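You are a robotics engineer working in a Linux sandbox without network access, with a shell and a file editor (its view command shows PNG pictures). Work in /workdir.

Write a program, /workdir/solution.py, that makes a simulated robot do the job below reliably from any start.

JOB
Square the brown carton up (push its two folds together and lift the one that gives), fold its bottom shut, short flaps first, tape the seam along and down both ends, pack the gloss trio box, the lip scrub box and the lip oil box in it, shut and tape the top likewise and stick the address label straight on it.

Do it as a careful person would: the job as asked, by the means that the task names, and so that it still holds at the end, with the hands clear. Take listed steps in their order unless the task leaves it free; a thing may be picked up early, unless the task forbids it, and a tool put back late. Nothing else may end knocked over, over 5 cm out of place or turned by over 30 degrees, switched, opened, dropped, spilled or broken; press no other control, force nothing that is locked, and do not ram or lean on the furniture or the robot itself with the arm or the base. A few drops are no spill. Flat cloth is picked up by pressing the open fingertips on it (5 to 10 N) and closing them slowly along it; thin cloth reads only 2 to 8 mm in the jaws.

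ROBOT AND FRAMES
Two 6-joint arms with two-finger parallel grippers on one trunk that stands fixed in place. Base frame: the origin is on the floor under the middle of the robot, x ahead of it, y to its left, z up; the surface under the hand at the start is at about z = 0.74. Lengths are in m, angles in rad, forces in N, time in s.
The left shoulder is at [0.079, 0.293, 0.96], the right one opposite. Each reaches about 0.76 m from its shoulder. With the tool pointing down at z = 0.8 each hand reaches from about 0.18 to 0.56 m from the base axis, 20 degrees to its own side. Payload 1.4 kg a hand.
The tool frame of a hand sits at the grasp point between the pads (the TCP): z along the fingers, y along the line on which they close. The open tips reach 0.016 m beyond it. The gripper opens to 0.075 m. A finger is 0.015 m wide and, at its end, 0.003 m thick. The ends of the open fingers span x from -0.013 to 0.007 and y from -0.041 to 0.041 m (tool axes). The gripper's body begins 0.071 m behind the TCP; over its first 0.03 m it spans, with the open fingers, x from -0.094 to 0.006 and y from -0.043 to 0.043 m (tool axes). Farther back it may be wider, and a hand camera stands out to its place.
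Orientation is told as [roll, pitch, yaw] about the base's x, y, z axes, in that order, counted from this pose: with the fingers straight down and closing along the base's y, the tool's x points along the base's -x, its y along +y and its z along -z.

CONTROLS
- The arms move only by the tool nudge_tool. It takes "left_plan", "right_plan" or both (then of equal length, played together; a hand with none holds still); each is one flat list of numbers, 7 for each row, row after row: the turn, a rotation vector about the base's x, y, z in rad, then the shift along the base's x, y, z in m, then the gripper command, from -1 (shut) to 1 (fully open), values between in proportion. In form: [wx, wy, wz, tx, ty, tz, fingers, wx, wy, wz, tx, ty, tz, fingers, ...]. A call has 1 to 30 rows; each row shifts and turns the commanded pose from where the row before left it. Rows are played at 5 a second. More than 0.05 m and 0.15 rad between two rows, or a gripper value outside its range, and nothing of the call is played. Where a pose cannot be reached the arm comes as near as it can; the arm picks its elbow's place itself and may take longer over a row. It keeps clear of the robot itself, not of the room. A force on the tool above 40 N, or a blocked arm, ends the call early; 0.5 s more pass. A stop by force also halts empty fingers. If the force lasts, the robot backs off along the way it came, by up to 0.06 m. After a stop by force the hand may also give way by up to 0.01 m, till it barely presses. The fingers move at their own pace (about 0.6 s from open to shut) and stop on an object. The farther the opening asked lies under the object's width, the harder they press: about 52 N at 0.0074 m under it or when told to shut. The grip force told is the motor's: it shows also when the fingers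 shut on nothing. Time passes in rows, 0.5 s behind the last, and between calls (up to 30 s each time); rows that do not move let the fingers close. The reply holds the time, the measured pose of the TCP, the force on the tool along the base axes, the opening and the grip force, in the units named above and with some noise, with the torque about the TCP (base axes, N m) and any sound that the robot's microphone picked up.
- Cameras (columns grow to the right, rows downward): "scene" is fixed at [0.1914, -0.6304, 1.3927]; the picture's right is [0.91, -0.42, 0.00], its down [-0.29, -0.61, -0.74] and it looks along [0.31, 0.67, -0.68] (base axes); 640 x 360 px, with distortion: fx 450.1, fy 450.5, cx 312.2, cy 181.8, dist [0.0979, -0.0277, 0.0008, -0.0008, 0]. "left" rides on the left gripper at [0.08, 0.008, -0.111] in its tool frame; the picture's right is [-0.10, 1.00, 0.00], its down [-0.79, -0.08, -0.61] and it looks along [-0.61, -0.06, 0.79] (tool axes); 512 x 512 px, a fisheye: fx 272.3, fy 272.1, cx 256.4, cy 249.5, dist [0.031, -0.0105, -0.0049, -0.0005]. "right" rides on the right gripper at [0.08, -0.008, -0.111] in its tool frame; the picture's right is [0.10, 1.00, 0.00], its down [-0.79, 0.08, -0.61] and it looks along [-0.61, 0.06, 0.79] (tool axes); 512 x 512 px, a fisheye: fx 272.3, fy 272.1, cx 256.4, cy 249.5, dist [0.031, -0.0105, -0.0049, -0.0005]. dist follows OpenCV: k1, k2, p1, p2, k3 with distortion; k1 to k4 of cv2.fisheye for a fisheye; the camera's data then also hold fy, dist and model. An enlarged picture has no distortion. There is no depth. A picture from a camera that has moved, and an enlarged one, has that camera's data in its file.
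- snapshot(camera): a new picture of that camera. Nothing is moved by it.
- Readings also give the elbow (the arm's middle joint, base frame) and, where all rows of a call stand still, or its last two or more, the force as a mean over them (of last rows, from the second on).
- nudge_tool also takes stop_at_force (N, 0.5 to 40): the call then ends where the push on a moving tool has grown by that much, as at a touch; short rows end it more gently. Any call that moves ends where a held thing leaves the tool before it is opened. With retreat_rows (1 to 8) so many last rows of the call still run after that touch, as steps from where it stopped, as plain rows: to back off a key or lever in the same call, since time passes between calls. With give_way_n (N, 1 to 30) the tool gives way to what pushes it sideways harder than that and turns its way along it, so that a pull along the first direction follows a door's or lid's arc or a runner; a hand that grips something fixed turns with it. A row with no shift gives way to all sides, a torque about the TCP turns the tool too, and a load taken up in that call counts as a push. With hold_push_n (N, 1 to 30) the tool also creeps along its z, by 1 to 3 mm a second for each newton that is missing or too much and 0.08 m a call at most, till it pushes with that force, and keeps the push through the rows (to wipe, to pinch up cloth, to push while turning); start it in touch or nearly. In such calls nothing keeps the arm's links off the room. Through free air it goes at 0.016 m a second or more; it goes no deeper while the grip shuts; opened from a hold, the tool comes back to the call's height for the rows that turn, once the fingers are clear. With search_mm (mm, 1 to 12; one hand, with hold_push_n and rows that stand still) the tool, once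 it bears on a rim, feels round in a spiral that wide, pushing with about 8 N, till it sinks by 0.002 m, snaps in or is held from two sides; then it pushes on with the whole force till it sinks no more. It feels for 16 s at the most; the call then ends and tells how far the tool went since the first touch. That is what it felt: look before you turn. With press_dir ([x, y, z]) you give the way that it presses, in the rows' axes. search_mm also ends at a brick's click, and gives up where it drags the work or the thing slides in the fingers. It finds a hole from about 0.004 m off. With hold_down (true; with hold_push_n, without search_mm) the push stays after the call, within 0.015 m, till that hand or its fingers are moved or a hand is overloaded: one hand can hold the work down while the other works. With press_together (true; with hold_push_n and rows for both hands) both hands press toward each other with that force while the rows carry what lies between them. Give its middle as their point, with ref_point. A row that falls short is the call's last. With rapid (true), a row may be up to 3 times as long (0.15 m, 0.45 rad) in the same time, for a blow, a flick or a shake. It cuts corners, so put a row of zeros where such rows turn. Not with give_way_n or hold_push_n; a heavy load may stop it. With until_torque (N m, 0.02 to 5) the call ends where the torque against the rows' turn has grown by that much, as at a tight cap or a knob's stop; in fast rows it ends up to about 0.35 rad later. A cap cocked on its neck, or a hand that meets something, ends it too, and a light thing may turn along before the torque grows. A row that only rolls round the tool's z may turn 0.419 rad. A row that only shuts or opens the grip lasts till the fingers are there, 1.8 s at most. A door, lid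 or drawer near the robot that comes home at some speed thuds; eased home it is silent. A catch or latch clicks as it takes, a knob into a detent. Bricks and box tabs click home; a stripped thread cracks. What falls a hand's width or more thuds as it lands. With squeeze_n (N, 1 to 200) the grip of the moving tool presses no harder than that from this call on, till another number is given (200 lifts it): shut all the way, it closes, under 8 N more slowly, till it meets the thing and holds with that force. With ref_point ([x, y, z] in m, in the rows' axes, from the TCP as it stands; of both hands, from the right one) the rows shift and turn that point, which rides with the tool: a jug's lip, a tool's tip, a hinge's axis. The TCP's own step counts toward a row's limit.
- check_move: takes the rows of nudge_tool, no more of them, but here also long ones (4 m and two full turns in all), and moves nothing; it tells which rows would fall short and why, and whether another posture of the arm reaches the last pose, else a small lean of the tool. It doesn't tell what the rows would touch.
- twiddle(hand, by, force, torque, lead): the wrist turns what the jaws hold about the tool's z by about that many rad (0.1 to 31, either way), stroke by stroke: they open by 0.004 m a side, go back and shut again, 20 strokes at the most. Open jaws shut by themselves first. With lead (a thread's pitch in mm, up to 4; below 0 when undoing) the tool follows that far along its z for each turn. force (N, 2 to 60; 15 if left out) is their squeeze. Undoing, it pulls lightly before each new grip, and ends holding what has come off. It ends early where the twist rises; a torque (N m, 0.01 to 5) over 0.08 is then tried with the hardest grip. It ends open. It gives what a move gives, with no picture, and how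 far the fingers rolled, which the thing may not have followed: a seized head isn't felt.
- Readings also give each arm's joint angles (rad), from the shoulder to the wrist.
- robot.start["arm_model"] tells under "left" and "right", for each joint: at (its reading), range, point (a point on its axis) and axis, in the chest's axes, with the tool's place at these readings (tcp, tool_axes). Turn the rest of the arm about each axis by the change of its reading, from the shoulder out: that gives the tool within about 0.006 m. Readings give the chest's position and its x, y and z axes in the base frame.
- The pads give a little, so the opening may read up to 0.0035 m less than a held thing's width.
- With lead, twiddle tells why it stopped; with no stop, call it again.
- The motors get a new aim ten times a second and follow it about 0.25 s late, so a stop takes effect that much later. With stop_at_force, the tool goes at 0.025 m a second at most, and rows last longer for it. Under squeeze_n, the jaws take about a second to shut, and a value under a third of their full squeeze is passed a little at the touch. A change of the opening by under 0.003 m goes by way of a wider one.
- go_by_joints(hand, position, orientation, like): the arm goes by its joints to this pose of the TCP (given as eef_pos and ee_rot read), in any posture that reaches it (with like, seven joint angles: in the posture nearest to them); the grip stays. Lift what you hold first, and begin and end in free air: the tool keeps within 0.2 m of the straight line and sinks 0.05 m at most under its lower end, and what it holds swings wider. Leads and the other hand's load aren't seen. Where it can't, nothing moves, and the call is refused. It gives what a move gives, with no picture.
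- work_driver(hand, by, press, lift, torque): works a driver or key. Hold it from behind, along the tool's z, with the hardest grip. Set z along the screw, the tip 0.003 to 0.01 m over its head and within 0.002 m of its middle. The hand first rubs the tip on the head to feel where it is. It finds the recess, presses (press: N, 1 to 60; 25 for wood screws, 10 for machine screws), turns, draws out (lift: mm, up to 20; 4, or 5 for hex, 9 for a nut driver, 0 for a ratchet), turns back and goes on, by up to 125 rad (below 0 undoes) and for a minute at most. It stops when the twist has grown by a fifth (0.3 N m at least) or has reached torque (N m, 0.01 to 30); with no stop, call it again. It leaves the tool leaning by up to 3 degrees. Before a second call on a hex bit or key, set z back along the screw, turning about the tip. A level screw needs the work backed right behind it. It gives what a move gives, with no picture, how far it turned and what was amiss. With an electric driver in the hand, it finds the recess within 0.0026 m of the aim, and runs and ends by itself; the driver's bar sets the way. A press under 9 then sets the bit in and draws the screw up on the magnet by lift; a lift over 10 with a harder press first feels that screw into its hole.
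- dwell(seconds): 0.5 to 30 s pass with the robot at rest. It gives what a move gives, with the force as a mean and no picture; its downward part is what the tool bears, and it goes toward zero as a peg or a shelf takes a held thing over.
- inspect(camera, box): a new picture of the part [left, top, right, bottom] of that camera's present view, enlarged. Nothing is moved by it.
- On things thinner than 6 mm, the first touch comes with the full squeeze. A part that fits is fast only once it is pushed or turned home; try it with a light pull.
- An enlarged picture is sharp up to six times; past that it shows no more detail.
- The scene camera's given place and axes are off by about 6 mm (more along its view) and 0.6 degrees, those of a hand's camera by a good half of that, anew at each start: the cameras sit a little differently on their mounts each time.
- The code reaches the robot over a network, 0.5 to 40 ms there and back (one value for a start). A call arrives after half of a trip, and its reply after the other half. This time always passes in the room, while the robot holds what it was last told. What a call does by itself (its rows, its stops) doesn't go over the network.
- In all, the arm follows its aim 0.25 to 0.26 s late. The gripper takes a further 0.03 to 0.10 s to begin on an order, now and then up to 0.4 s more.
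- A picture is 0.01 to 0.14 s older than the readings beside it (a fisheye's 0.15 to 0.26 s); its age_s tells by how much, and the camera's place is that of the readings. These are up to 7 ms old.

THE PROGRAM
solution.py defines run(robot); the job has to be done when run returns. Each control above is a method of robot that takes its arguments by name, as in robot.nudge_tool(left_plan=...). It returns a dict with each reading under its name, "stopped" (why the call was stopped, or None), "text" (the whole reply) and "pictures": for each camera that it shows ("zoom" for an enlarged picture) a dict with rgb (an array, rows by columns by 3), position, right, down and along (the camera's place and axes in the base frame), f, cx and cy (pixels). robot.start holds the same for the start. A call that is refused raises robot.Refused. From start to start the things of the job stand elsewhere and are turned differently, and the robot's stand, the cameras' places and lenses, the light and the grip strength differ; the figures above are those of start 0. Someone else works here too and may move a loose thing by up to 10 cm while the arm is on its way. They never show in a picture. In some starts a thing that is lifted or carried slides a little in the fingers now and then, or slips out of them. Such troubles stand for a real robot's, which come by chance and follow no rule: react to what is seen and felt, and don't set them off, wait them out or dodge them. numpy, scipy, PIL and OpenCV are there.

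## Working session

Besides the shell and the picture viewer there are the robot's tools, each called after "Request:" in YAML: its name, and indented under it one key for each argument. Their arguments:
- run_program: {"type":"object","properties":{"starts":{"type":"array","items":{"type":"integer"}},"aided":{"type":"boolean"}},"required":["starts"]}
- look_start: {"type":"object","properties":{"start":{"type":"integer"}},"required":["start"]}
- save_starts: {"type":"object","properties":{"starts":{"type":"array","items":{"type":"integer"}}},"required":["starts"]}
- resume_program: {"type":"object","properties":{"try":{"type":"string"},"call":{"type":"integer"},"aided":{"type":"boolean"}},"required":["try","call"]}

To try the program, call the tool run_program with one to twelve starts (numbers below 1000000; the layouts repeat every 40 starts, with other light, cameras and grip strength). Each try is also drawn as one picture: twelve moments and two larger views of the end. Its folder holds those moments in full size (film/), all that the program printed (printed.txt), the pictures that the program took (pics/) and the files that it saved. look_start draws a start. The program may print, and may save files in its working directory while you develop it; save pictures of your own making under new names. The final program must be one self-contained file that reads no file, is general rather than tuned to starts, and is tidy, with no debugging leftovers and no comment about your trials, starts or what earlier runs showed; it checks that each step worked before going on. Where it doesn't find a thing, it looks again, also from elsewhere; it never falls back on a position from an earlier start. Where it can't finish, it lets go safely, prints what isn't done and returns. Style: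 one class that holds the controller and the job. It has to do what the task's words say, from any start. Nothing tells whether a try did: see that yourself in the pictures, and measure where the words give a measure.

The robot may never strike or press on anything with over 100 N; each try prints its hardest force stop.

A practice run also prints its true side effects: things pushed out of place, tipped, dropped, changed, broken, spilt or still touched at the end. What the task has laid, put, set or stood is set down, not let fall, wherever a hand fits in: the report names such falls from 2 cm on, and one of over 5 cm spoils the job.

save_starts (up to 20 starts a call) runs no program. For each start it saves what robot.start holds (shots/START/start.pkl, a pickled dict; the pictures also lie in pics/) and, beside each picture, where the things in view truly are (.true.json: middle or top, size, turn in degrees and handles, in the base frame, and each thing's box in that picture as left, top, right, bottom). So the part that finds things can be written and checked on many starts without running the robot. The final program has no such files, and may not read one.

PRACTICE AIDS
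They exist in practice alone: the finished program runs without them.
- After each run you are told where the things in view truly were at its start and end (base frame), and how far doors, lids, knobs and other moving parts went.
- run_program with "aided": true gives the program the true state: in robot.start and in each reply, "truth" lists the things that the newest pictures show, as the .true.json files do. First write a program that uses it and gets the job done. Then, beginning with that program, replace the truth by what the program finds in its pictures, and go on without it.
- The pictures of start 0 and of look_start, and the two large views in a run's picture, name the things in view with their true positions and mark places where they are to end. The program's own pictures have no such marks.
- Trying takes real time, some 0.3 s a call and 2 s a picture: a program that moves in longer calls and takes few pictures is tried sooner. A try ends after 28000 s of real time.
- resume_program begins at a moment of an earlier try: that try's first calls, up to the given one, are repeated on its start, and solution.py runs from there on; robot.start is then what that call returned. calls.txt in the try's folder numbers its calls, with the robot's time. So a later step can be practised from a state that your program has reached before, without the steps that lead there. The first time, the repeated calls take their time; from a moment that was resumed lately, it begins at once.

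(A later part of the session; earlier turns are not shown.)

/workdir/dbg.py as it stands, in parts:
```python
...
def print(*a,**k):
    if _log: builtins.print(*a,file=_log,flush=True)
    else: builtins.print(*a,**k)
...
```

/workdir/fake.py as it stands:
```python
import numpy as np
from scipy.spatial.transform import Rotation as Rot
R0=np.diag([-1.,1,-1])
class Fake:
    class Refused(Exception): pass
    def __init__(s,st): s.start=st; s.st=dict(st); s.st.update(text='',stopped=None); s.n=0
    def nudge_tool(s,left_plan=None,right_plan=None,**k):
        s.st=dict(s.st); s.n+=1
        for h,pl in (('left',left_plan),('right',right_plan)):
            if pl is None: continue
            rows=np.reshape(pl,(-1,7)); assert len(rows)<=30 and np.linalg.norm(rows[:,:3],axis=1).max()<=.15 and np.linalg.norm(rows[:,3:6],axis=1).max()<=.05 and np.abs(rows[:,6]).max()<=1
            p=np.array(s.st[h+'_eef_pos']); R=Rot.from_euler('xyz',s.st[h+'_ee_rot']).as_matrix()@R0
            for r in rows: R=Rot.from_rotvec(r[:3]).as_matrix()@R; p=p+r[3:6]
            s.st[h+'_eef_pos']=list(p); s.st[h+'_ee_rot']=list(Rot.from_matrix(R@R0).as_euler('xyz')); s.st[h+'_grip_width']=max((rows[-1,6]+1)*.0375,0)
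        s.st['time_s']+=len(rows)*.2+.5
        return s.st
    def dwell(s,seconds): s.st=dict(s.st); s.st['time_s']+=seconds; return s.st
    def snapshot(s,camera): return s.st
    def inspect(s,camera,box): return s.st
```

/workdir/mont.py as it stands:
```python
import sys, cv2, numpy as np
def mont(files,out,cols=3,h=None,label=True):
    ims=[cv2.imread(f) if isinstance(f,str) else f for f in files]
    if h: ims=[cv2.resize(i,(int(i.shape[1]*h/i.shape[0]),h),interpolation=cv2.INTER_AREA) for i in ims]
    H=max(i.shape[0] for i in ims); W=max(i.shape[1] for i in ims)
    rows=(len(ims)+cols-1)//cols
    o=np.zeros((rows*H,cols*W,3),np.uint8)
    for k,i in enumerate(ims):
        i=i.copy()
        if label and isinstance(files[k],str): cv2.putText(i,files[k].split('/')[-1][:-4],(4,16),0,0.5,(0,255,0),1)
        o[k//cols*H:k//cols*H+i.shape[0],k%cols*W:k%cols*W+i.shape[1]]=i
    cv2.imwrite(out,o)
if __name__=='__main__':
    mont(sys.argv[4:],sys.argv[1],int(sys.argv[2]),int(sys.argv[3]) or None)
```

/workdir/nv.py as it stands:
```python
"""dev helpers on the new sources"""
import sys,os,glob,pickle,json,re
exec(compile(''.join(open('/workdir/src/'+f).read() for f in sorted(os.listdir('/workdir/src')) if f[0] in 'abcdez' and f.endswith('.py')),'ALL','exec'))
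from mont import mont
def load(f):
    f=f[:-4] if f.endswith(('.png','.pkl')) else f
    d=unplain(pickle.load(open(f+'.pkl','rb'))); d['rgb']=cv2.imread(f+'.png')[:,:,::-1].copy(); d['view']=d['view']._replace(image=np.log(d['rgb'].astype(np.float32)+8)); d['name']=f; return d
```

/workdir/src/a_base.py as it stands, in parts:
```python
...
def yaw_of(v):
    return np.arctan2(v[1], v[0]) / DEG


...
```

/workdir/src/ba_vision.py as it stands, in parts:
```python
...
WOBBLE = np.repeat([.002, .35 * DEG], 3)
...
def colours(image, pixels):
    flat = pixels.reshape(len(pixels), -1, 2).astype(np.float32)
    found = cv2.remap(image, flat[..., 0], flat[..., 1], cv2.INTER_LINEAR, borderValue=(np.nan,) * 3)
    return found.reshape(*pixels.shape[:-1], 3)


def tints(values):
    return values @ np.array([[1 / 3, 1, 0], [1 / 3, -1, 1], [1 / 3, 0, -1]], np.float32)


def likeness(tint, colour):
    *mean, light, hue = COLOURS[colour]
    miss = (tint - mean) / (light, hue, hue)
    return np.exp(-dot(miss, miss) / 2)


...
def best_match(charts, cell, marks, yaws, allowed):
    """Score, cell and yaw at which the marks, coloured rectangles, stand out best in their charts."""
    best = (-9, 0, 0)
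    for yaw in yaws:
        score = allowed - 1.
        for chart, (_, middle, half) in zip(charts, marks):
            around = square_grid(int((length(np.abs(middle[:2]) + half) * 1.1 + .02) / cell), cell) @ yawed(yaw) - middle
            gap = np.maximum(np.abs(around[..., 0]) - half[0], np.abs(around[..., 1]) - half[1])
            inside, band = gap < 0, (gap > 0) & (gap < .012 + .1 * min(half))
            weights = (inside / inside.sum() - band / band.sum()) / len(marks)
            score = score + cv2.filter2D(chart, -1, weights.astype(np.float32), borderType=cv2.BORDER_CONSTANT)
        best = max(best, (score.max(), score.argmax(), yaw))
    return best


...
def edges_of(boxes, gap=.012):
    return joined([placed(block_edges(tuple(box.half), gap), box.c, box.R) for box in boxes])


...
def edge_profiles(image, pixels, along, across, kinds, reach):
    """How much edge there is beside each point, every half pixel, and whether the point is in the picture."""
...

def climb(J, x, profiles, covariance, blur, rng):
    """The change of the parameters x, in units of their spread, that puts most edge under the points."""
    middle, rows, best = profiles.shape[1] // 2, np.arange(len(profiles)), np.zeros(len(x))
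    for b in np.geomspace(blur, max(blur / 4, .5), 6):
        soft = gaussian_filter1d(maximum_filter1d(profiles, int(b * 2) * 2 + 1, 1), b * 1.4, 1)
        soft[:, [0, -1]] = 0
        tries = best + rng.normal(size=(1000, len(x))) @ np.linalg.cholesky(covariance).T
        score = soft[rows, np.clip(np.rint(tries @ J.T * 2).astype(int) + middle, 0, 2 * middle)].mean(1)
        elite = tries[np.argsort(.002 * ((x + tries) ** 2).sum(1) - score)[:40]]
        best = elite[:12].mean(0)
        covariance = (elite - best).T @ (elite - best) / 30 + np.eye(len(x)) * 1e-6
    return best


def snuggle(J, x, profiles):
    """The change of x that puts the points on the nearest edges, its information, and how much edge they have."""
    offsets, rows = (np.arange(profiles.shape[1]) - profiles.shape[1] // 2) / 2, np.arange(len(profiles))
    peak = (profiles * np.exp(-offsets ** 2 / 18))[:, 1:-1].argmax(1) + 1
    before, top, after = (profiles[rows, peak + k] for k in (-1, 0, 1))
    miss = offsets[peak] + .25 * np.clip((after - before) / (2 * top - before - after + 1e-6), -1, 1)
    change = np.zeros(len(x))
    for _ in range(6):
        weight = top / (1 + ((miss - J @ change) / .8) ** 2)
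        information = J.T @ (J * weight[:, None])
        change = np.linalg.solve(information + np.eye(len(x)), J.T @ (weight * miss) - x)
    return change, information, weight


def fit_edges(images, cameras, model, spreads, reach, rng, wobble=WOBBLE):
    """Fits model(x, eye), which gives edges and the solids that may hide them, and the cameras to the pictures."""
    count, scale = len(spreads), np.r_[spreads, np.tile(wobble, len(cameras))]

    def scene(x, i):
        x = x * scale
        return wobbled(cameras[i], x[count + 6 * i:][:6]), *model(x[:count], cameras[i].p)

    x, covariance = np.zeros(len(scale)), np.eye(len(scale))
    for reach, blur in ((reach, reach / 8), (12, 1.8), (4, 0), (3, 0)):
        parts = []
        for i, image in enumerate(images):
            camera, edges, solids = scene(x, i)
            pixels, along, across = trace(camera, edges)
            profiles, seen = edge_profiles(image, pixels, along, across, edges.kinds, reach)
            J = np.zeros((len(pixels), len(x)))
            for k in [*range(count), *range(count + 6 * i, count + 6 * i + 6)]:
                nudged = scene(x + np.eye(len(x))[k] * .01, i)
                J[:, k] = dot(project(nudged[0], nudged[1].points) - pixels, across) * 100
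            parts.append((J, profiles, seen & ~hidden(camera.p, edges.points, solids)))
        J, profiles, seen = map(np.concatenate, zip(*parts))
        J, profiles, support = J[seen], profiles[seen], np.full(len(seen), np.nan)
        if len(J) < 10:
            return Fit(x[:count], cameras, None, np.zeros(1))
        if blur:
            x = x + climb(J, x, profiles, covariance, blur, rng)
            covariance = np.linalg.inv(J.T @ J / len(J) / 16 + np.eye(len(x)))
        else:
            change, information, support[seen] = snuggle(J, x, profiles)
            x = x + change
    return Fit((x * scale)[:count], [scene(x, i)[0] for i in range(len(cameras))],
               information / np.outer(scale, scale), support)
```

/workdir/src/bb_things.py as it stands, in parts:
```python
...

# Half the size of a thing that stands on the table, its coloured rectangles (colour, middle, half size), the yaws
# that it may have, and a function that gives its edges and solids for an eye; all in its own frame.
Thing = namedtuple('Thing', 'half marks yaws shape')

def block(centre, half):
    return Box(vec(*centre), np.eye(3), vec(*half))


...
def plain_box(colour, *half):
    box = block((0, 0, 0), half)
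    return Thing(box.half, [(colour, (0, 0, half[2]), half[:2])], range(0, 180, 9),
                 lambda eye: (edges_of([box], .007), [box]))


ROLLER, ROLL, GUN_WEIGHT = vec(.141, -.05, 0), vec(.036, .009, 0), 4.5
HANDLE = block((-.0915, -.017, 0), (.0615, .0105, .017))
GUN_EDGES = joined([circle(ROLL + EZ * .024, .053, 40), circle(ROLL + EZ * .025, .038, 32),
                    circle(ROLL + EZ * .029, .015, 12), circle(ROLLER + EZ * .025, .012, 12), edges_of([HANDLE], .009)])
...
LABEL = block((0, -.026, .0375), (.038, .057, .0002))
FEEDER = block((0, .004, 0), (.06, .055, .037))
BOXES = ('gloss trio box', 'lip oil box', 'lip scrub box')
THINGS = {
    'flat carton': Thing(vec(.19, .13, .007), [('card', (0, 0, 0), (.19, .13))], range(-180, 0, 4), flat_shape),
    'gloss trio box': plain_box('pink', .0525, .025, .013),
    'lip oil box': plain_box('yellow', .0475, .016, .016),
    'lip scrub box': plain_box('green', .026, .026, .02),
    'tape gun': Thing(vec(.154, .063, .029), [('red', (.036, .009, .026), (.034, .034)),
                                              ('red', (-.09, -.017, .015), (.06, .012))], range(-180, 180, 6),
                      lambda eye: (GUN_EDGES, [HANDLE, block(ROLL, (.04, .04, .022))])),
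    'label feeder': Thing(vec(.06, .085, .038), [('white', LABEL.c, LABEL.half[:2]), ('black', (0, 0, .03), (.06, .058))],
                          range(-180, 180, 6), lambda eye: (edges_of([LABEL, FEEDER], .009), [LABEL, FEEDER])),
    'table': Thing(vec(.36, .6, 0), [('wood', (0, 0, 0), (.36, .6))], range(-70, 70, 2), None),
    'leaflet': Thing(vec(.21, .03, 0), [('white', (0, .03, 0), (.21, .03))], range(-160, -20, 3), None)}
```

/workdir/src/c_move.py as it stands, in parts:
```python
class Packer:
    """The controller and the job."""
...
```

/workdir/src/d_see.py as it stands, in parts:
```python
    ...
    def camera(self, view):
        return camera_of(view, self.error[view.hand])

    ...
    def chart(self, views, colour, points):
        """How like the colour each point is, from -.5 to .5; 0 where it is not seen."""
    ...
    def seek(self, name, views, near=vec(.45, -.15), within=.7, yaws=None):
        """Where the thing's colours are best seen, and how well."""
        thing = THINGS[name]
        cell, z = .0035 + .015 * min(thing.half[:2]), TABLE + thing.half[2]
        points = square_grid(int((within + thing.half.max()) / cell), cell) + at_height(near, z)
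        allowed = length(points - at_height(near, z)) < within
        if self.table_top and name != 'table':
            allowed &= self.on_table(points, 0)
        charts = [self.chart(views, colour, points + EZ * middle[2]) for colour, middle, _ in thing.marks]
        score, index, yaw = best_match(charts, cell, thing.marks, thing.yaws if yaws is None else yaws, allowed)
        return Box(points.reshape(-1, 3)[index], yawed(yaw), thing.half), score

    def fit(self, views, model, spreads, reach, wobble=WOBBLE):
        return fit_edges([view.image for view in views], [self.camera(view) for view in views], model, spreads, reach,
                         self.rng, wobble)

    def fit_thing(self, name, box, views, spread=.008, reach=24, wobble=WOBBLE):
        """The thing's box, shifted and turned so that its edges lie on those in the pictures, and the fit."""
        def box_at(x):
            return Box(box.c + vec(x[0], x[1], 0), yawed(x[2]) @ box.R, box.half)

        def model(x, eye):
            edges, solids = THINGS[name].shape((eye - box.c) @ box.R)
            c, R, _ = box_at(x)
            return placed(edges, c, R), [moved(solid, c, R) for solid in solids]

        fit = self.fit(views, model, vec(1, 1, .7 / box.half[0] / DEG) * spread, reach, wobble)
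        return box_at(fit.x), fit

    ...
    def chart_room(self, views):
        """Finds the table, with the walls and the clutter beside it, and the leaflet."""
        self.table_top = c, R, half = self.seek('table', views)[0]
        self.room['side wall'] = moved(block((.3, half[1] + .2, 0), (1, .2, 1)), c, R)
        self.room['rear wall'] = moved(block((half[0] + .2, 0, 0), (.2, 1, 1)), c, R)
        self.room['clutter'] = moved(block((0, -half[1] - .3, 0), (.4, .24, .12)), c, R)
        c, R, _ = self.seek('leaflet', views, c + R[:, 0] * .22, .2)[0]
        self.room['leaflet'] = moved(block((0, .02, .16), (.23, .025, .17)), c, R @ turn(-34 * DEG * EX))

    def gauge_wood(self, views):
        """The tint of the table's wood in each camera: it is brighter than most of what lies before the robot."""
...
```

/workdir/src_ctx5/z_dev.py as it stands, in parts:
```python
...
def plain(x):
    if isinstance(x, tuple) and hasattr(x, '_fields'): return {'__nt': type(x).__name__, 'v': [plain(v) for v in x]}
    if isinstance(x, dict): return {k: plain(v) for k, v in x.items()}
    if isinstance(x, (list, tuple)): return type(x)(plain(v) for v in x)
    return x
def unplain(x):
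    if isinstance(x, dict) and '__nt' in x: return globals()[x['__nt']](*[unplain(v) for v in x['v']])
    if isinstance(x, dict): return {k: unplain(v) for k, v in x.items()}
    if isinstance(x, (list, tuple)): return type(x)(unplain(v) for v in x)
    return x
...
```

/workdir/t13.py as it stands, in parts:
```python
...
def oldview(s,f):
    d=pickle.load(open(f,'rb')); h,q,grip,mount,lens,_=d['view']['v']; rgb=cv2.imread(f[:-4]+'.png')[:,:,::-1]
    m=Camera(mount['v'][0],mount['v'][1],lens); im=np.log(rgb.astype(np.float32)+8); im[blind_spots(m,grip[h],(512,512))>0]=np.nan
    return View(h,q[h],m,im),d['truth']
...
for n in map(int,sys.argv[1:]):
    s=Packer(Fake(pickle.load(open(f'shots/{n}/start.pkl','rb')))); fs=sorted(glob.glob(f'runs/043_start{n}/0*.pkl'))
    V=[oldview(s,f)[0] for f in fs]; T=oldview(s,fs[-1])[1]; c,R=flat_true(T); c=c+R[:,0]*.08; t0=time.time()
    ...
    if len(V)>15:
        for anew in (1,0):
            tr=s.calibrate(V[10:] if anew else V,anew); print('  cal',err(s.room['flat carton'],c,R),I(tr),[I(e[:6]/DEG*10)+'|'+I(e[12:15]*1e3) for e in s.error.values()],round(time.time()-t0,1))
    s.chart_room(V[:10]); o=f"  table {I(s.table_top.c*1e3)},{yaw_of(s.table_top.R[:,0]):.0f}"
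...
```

View /workdir/v/m.png

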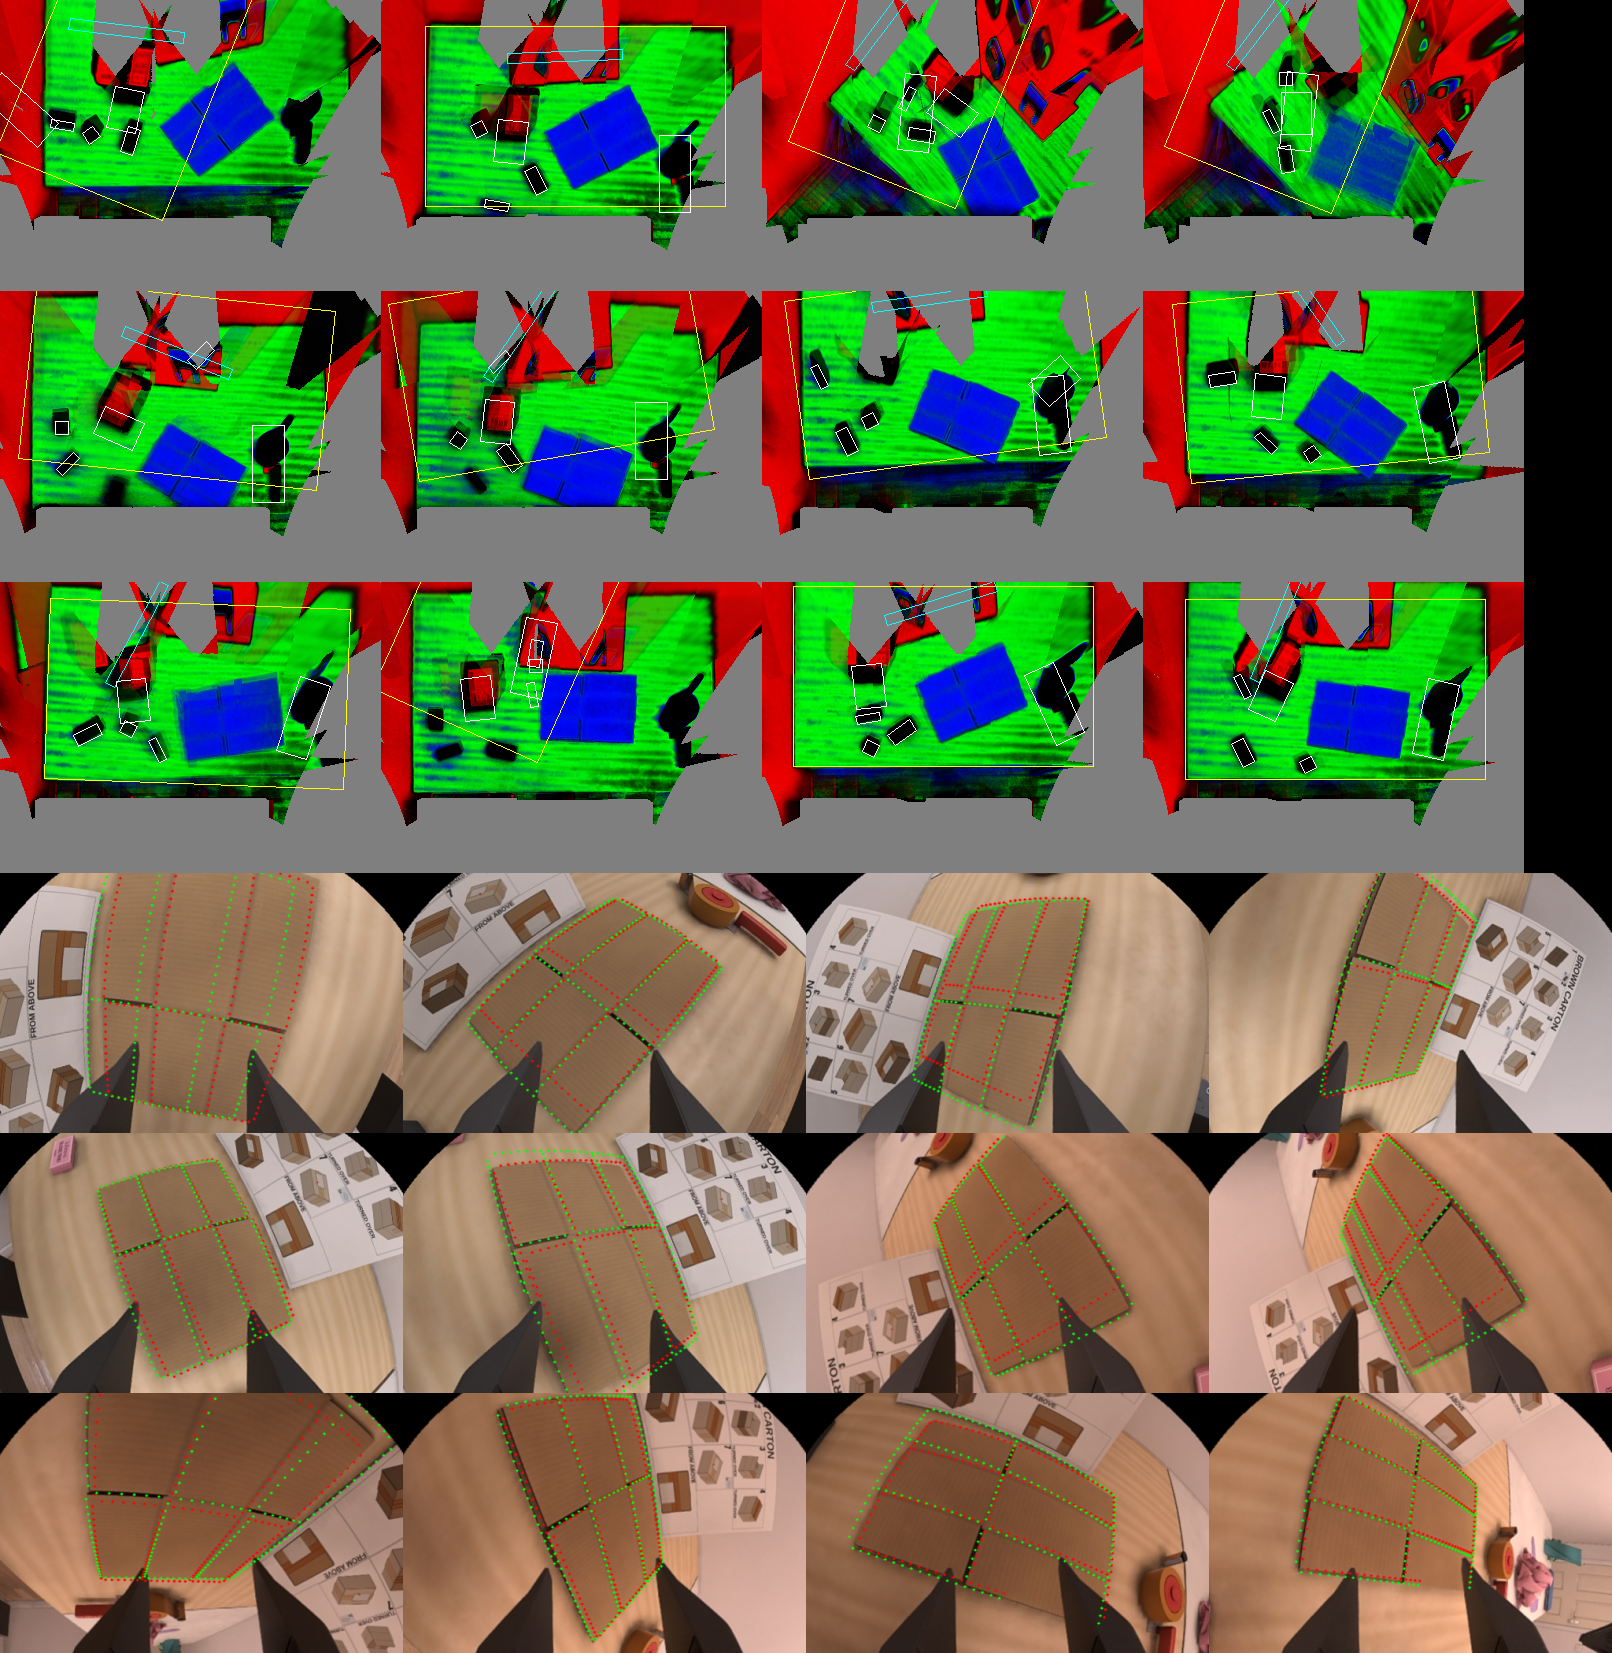

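```bash
cd /workdir; python3 - <<'E'
p='/workdir/src/ba_vision.py'; s=open(p).read()
s=s.replace("for chart, (_, middle, half) in zip(charts, marks):","for chart, (_, middle, half, framed) in zip(charts, marks):")
s=s.replace("(inside / inside.sum() - band / band.sum())","(inside / inside.sum() - framed * band / band.sum())")
s=s.replace('''def fit_edges(images, cameras, model, spreads, reach, rng, wobble=WOBBLE):
    """Fits model(x, eye), which gives edges and the solids that may hide them, and the cameras to the pictures."""''','''def cut_out(image, wood, names):
    """The picture with an even bright ground in place of all that has none of these colours."""
    tint = tints(cv2.blur(image, (3, 3))) - wood
    mask = np.clip(3 * sum(likeness(tint, name) for name in names) - .6, 0, 1).astype(np.float32)
    mask = cv2.morphologyEx(np.nan_to_num(mask), cv2.MORPH_CLOSE, np.ones((7, 7)))[..., None]
    return mask * image + (1 - mask) * np.float32(wood[0] + .2)


def fit_edges(images, cameras, model, spreads, reach, rng, wobble):
    """Fits model(x, eye), which gives edges and the solids that may hide them, and the cameras to the pictures.

    Each picture comes whole, for the fine fit, and cut out, for the search.
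    """''')
s=s.replace("x, covariance = np.zeros(len(scale)), np.eye(len(scale))","x = np.zeros(len(scale))")
s=s.replace("edge_profiles(image, pixels, along, across, edges.kinds, reach)\n            J","edge_profiles(image[blur > 0], pixels, along, across, edges.kinds, reach)\n            J")
s=s.replace("""            x = x + climb(J, x, profiles, covariance, blur, rng)
            covariance = np.linalg.inv(J.T @ J / len(J) / 16 + np.eye(len(x)))
""","""            x = x + climb(J, x, profiles, blur, rng)
""")
s=s.replace("def climb(J, x, profiles, covariance, blur, rng):","def climb(J, x, profiles, blur, rng):")
s=s.replace("    for b in np.geomspace(blur","    covariance = np.linalg.inv(J.T @ J / len(J) / (2 * blur) ** 2 + np.eye(len(x)))\n    for b in np.geomspace(blur")
open(p,'w').write(s)
p='/workdir/src/bb_things.py'; s=open(p).read()
s=s.replace("""its coloured rectangles (colour, middle, half size), the yaws
# that it may have, and a function that gives its edges and solids for an eye; all in its own frame.
Thing = namedtuple('Thing', 'half marks yaws shape')""","""its colours, its coloured rectangles, the yaws that it may have,
# and a function that gives its edges and solids for an eye; all in its own frame.
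Thing = namedtuple('Thing', 'half colours marks yaws shape')
# A level rectangle of one colour; a framed one has another colour all round it.
Mark = namedtuple('Mark', 'colour middle half framed', defaults=(True,))""")
s=s.replace("Thing(box.half, [(colour, (0, 0, half[2]), half[:2])], range","Thing(box.half, [colour], [Mark(colour, (0, 0, half[2]), half[:2])], range")
a=s.index("THINGS = {")
s=s[:a]+'''THINGS = {
    'flat carton': Thing(vec(.19, .13, .007), ['card'], [Mark('card', (0, 0, 0), (.19, .13))], range(-180, 0, 4), flat_shape),
    'gloss trio box': plain_box('pink', .0525, .025, .013),
    'lip oil box': plain_box('yellow', .0475, .016, .016),
    'lip scrub box': plain_box('green', .026, .026, .02),
    'tape gun': Thing(vec(.154, .063, .029), ['red', 'tape', 'black'],
                      [Mark('red', (.036, .009, .026), (.034, .034)), Mark('red', (-.09, -.017, .015), (.06, .012))],
                      range(-180, 180, 6), lambda eye: (GUN_EDGES, [HANDLE, block(ROLL, (.04, .04, .022))])),
    'label feeder': Thing(vec(.06, .085, .038), ['white', 'black'],
                          [Mark('white', LABEL.c, LABEL.half[:2]), Mark('black', (0, .045, .037), (.055, .011), False)]
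                          + [Mark('black', (x, 0, .037), (.009, .05), False) for x in (-.05, .05)],
                          range(-180, 0, 6), lambda eye: (edges_of([LABEL, FEEDER], .009), [LABEL, FEEDER])),
    'table': Thing(vec(.36, .6, 0), [], [Mark('wood', (0, 0, 0), (.36, .6), False)], range(-60, 60, 2), None),
    'leaflet': Thing(vec(.21, .03, 0), [], [Mark('white', (0, .03, 0), (.21, .03)), Mark('wood', (0, -.015, 0), (.21, .015), False)],
                     None, None)}
'''
open(p,'w').write(s)
p='/workdir/src/d_see.py'; s=open(p).read()
s=s.replace("charts = [self.chart(views, colour, points + EZ * middle[2]) for colour, middle, _ in thing.marks]","charts = [self.chart(views, mark.colour, points + EZ * mark.middle[2]) for mark in thing.marks]")
s=s.replace("""    def fit(self, views, model, spreads, reach, wobble=WOBBLE):
        return fit_edges([view.image for view in views], [self.camera(view) for view in views], model, spreads, reach,
                         self.rng, wobble)""","""    def fit(self, views, names, model, spreads, reach, wobble=WOBBLE):
        images = [(view.image, cut_out(view.image, self.wood[view.hand], names)) for view in views]
        return fit_edges(images, [self.camera(view) for view in views], model, spreads, reach, self.rng, wobble)""")
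s=s.replace("self.fit(views, model, vec(1, 1","self.fit(views, THINGS[name].colours, model, vec(1, 1")
s=s.replace("self.seek('leaflet', views, c + R[:, 0] * .22, .2)[0]","self.seek('leaflet', views, c + R[:, 0] * .14, .16, yaw_of(-R[:, 1]) + np.arange(-21, 22, 3))[0]")
open(p,'w').write(s)
p='/workdir/t13.py'; s=open(p).read()
s=s.replace("for anew in (1,0):","for anew in (1,0):").replace("""+'|'+I(e[12:15]*1e3) for e in s.error.values()]""",""" for e in s.error.values()][:0]""")
open(p,'w').write(s)
E
python3 t13.py 1 3 6 9 13 15 16 21 27 29 33 39 | cut -c1-250
```

```text
1 wood ['489,16,18', '488,14,19'] flat 0.62 5,7,0.6 1.4
  cal -3,-4,0.2 3,2,4,1,4,2,1,2,2,3,2,2 [] 5.6
  cal -4,-3,0.3 3,2,1,3,3,2,2,2,2,2,2,4,2,1,2,1,3,2,1 [] 8.8
  table 637,-168,740,0 | trio 0.65 -14,-1,1.0 | oil 0.52 -15,3,0.0 | scrub 0.63 -10,0,2.0 | tape 0.52 3,-1,-1.0 | label 0.05 72,-739,-63.0 25.1
3 wood ['504,14,25', '501,14,26'] flat 0.52 -1,26,2.6 1.4
  cal -6,-9,-1.2 1,2,1,2,5,1,4,1,2,1,2,6 [] 4.6
  cal -6,-10,-0.9 3,1,2,2,3,2,3,2,2,2,2,4,2,4,1,3,1,2,7 [] 8.1
  table -4,-114,740,-18 | trio 0.66 -6,-7,-3.0 | oil 0.49 4,-2,6.0 | scrub 0.40 -22,5,35.0 | tape 0.21 -110,-19,-33.0 | label 0.03 -392,-687,-86.0 24.5
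6 wood ['489,15,24', '492,17,26'] flat 0.6 -2,-4,-0.4 1.3
  table -13,-675,740,58 | trio 0.26 -358,-388,8.0 | oil 0.26 -258,-641,17.0 | scrub 0.26 -395,-585,27.0 | tape 0.17 498,-191,168.0 | label 0.03 -497,-423,-49.0 17.1
9 wood ['488,15,21', '473,18,24'] flat 0.36 -9,11,-6.1 1.4
  table -182,-444,740,-18 | trio 0.24 -257,-446,75.0 | oil 0.23 -399,-519,58.0 | scrub 0.26 -569,-488,-6.0 | tape 0.19 87,360,119.0 | label 0.03 -515,-445,-45.0 19.1
13 wood ['492,16,24', '499,19,26'] flat 0.61 -9,-3,0.9 1.4
  table 281,-168,740,28 | trio 0.52 6,-17,-3.0 | oil 0.37 16,-4,-5.0 | scrub 0.26 -317,-797,-6.0 | tape 0.58 -5,14,4.0 | label 0.03 -111,-830,-63.0 20.4
15 wood ['501,14,20', '501,14,21'] flat 0.62 5,3,5.7 1.4
  table 308,-595,740,-52 | trio 0.26 -228,-503,59.0 | oil 0.26 152,-844,-66.0 | scrub 0.26 -297,-739,36.0 | tape 0.56 0,3,-4.0 | label 0.03 -350,-726,-84.0 19.9
16 wood ['489,16,25', '505,9,20'] flat 0.6 -21,6,2.1 1.4Traceback (most recent call last):
  File "/workdir/t13.py", line 17, in <module>
    tr=s.calibrate(V[10:] if anew else V,anew); print('  cal',err(s.room['flat carton'],c,R),I(tr),[I(e[:6]/DEG*10) for e in s.error.values()][:0],round(time.time()-t0,1))
  File "ALL", line 873, in calibrate
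nv.Trouble: the flat carton is not seen well enough to gauge the arms
```

```bash
cd /workdir; cat > t19.py <<'E'
exec(open('t13.py').read().split('ims=[]')[0])
import nv
if not os.path.exists('v/bench.pkl'):
    B=[]
    for n in (1,3,16,21,29,33,39):
        s=Packer(Fake(pickle.load(open(f'shots/{n}/start.pkl','rb')))); fs=sorted(glob.glob(f'runs/043_start{n}/0*.pkl'))
        V=[oldview(s,f)[0] for f in fs]; s.gauge_wood(V[:10]); start=s.seek('flat carton',V[:10])[0]
        for f,v in zip(fs[10:],V[10:]): B.append((f,s.wood,plain(s.seek('flat carton',[v],start.c,.1,yaw_of(start.R[:,0])+np.arange(-16,17,4))[0])))
    pickle.dump(B,open('v/bench.pkl','wb'))
B=pickle.load(open('v/bench.pkl','rb')); s=Packer(Fake(pickle.load(open(f'shots/1/start.pkl','rb'))))
S=[]; cfg=[(40,7,2),(40,7,4),(40,12,3),(56,12,3),(28,7,4),(28,12,6)]
src=open('src/ba_vision.py').read(); fn=src[src.index('def climb'):src.index('def snuggle')]
for reach,w,k in cfg:
    exec(fn.replace('(2 * blur)',f'({k} * blur)'),nv.__dict__); o=[]
    for f,wood,box in B:
        s.wood=wood; o.append(np.nanmean(s.fit_thing('flat carton',unplain(box),[oldview(s,f)[0]],1e-6,reach,WOBBLE*w)[1].support))
    S.append(o)
S=np.array(S); best=S.max(0); print(I(np.sort(best)[::8]*100))
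for c,o in zip(cfg,S): print(c,(o<best-.04).sum(),'of',len(o),I(o[o<best-.04]*100))
E
python3 t19.py; python3 - <<'E'
import sys; sys.argv=['x']; import os; os.chdir('/workdir')
exec(open('t13.py').read().split('ims=[]')[0])
for n,f in ((29,'006_l'),(3,'006_l'),(15,'006_l'),(13,'006_l')):
    s=Packer(Fake(pickle.load(open(f'shots/{n}/start.pkl','rb')))); fs=sorted(glob.glob(f'runs/043_start{n}/0*.pkl')); V=[oldview(s,f)[0] for f in fs[:10]]; s.gauge_wood(V)
    t=tints(cv2.blur(V[5].image,(3,3)))-s.wood['left']; t=t[:200].reshape(-1,3); d=t[t[:,0]<-.75]; d=d[d[:,2]<-.12]; print(n,len(d),np.percentile(d,[10,50,90],axis=0).round(2).T.tolist())
E
```

```text
22,27,29,30,32,33,34,36,37,39,40
(40, 7, 2) 6 of 84 25,19,22,22,20,17
(40, 7, 4) 4 of 84 25,17,20,17
(40, 12, 3) 1 of 84 28
(56, 12, 3) 3 of 84 28,26,32
(28, 7, 4) 6 of 84 25,18,16,19,17,18
(28, 12, 6) 1 of 84 27
29 1426 [[-1.23, -1.11, -0.93], [-0.16, -0.13, -0.06], [-0.27, -0.24, -0.17]]
3 1343 [[-1.46, -1.26, -0.82], [-0.19, -0.15, -0.12], [-0.3, -0.24, -0.19]]
15 1576 [[-1.42, -1.29, -0.87], [-0.2, -0.15, -0.11], [-0.3, -0.27, -0.2]]
13 1231 [[-1.41, -1.26, -1.05], [-0.17, -0.16, -0.09], [-0.27, -0.25, -0.16]]
```

```bash
cd /workdir; grep -h -o "heard[^.]*\." -r runs/03[3-9]*/log.txt runs/04[0-2]*/log.txt | sort | uniq -c | head; grep -n "heard\|sound" lib3.py | head -5; python3 - <<'E'
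import pickle
d=pickle.load(open('/workdir/runs/038_start26/end.pkl','rb')) if __import__('os').path.exists('/workdir/runs/038_start26/end.pkl') else None
import glob
d=pickle.load(open(glob.glob('/workdir/runs/038_*/end.pkl')[0],'rb')); print(type(d), list(d)[:30]); print(d['text'][:900]); print([{k:v for k,v in t.items() if k!='box'} for t in d['truth']][:30])
E
head -5 runs/038_*/calls.txt | cut -c1-200; grep -i "snap\|rip" runs/038_*/log.txt | head -5
```

```text
<class 'dict'> ['stopped', 'text', 'time_s', 'left_eef_pos', 'left_ee_rot', 'left_force', 'left_moment', 'left_grip_width', 'left_grasp_force', 'left_joint angles', 'left_elbow', 'right_eef_pos', 'right_ee_rot', 'right_force', 'right_moment', 'right_grip_width', 'right_grasp_force', 'right_joint angles', 'right_elbow', "left joints allow a turn about the tool's z of", 'chest position', 'chest axes', 'truth']
time_s: 277.8
left_eef_pos: [0.2547, 0.0216, 0.9612]
left_ee_rot: [1.031, 0.138, -1.868]
left_force: [0.9, 0.7, 1.3]
left_moment: [-0.13, 0.04, -0.02]
left_grip_width: 0.0749
left_grasp_force: 0.1
left_joint angles: [1.426, 0.049, 0.0, 2.26, 0.297, 2.508, -0.796]
left_elbow: [0.0642, 0.266, 1.2233]
right_eef_pos: [0.2619, -0.2445, 1.1599]
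right_ee_rot: [-0.988, -1.134, 1.447]
right_force: [0.4, 2.2, -2.5]
right_moment: [0.16, 0.04, -0.06]
right_grip_width: 0.0218
right_grasp_force: 53.9
right_joint angles: [0.157, -1.04, 0.0, 2.15, 0.703, 1.321, -0.433]
right_elbow: [-0.1441, -0.3315, 1.0943]
left joints allow a turn about the tool's z of: [1.222, -2.967]
chest position: [-0.0, 0.0, 0.9601]
chest axes: [[1.0, 0.0, 0.0], [0.0, 1.0, 0.0], [0.0, 0.0, 1.0]]
[{'name': 'brown carton', 'centre': [0.398, -0.109, 0.871], 'size': [0.22, 0.101, 0.004], 'yaw': -30.0, 'tilt': 90, 'foot_top_z': [0.821, 0.922]}, {'name': 'gloss trio box', 'centre': [0.338, 0.254, 0.753], 'size': [0.105, 0.05, 0.026], 'yaw': 96.0, 'tilt': 0, 'foot_top_z': [0.74, 0.766]}, {'name': 'brown carton inside', 'top': [0.44, -0.039, 0.916], 'size': [0.208, 0.148], 'yaw': -30.0}, {'name': 'lip scrub box', 'centre': [0.483, 0.357, 0.76], 'size': [0.052, 0.052, 0.04], 'yaw': -58.0, 'tilt': 0, 'foot_top_z': [0.74, 0.78]}, {'name': 'lip oil box', 'centre': [0.317, 0.119, 0.756], 'size': [0.095, 0.032, 0.032], 'yaw': 109.0, 'tilt': 0, 'foot_top_z': [0.74, 0.772]}, {'name': 'address label', 'centre': [0.579, 0.162, 0.815], 'size': [0.076, 0.114, 0.0], 'yaw': -103.0, 'tilt': 0, 'foot_top_z': [0.814, 0.816]}, {'name': 'red tape gun', 'centre': [0.282, -0.266, 1.123], 'size': [0.307, 0.125, 0.058], 'yaw': -53.0, 'tilt': 93, 'foot_top_z': [0.956, 1.29], 'handles': [[0.256, -0.227, 1.206]]}, {'name': 'brown carton left wall', 'centre': [0.346, 0.016, 0.871], 'moves': 'turns', 'axis': [0.0, 0.0, 1.0], 'pivot': [0.391, 0.083, 0.871], 'now': 87.7, 'shut_open': [90.0, 0.0]}, {'name': 'brown carton left bottom flap', 'centre': [0.38, -0.006, 0.918], 'handles': [[0.421, -0.002, 0.918]], 'moves': 'turns', 'axis': [0.54, 0.84, 0.0], 'pivot': [0.346, 0.016, 0.918], 'now':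 90.2, 'shut_open': [90.0, 0.0]}, {'name': 'brown carton left top flap', 'centre': [0.346, 0.016, 0.784], 'handles': [[0.346, 0.016, 0.752]], 'moves': 'turns', 'axis': [-0.54, -0.84, 0.0], 'pivot': [0.346, 0.016, 0.825], 'now': -0.0, 'shut_open': [90.0, 0.0]}, {'name': 'brown carton front bottom flap', 'centre': [0.419, -0.074, 0.922], 'handles': [[0.404, -0.028, 0.922]], 'moves': 'turns', 'axis': [-0.86, 0.51, 0.0], 'pivot': [0.398, -0.109, 0.922], 'now': 90.2, 'shut_open': [90.0, 0.0]}, {'name': 'brown carton back bottom flap', 'centre': [0.466, -0.007, 0.922], 'handles': [[0.48, -0.052, 0.922]], 'moves': 'turns', 'axis': [0.86, -0.51, 0.0], 'pivot': [0.486, 0.029, 0.922], 'now': 90.3, 'shut_open': [90.0, 0.0]}, {'name': 'brown carton back wall', 'centre': [0.486, 0.029, 0.871], 'moves': 'turns', 'axis': [0.0, 0.0, 1.0], 'pivot': [0.58, -0.029, 0.871], 'now': 92.3, 'shut_open': [90.0, 0.0]}, {'name': 'brown carton front top flap', 'centre': [0.398, -0.109, 0.78], 'handles': [[0.398, -0.109, 0.748]], 'moves': 'turns', 'axis': [0.86, -0.51, 0.0], 'pivot': [0.398, -0.109, 0.821], 'now': -0.1, 'shut_open': [90.0, 0.0]}, {'name': 'brown carton right bottom flap', 'centre': [0.505, -0.075, 0.918], 'handles': [[0.464, -0.079, 0.918]], 'moves': 'turns', 'axis': [-0.54, -0.84, 0.0], 'pivot': [0.539, -0.097, 0.918], 'now': 90.0, 'shut_open': [90.0, 0.0]}, {'name': 'brown carton back top flap', 'centre': [0.486, 0.028, 0.78], 'handles': [[0.486, 0.027, 0.748]], 'moves': 'turns', 'axis': [-0.86, 0.51, 0.0], 'pivot': [0.486, 0.029, 0.821], 'now': 1.4, 'shut_open': [90.0, 0.0]}]
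1 4.6 s nudge_tool
2 6.7 s nudge_tool
3 8.2 s nudge_tool
4 9.8 s nudge_tool
5 10.9 s nudge_tool
   TXT heard: rip
   TXT heard: rip
   TXT heard: rip
   TXT heard: rip
   TXT heard: rip
```

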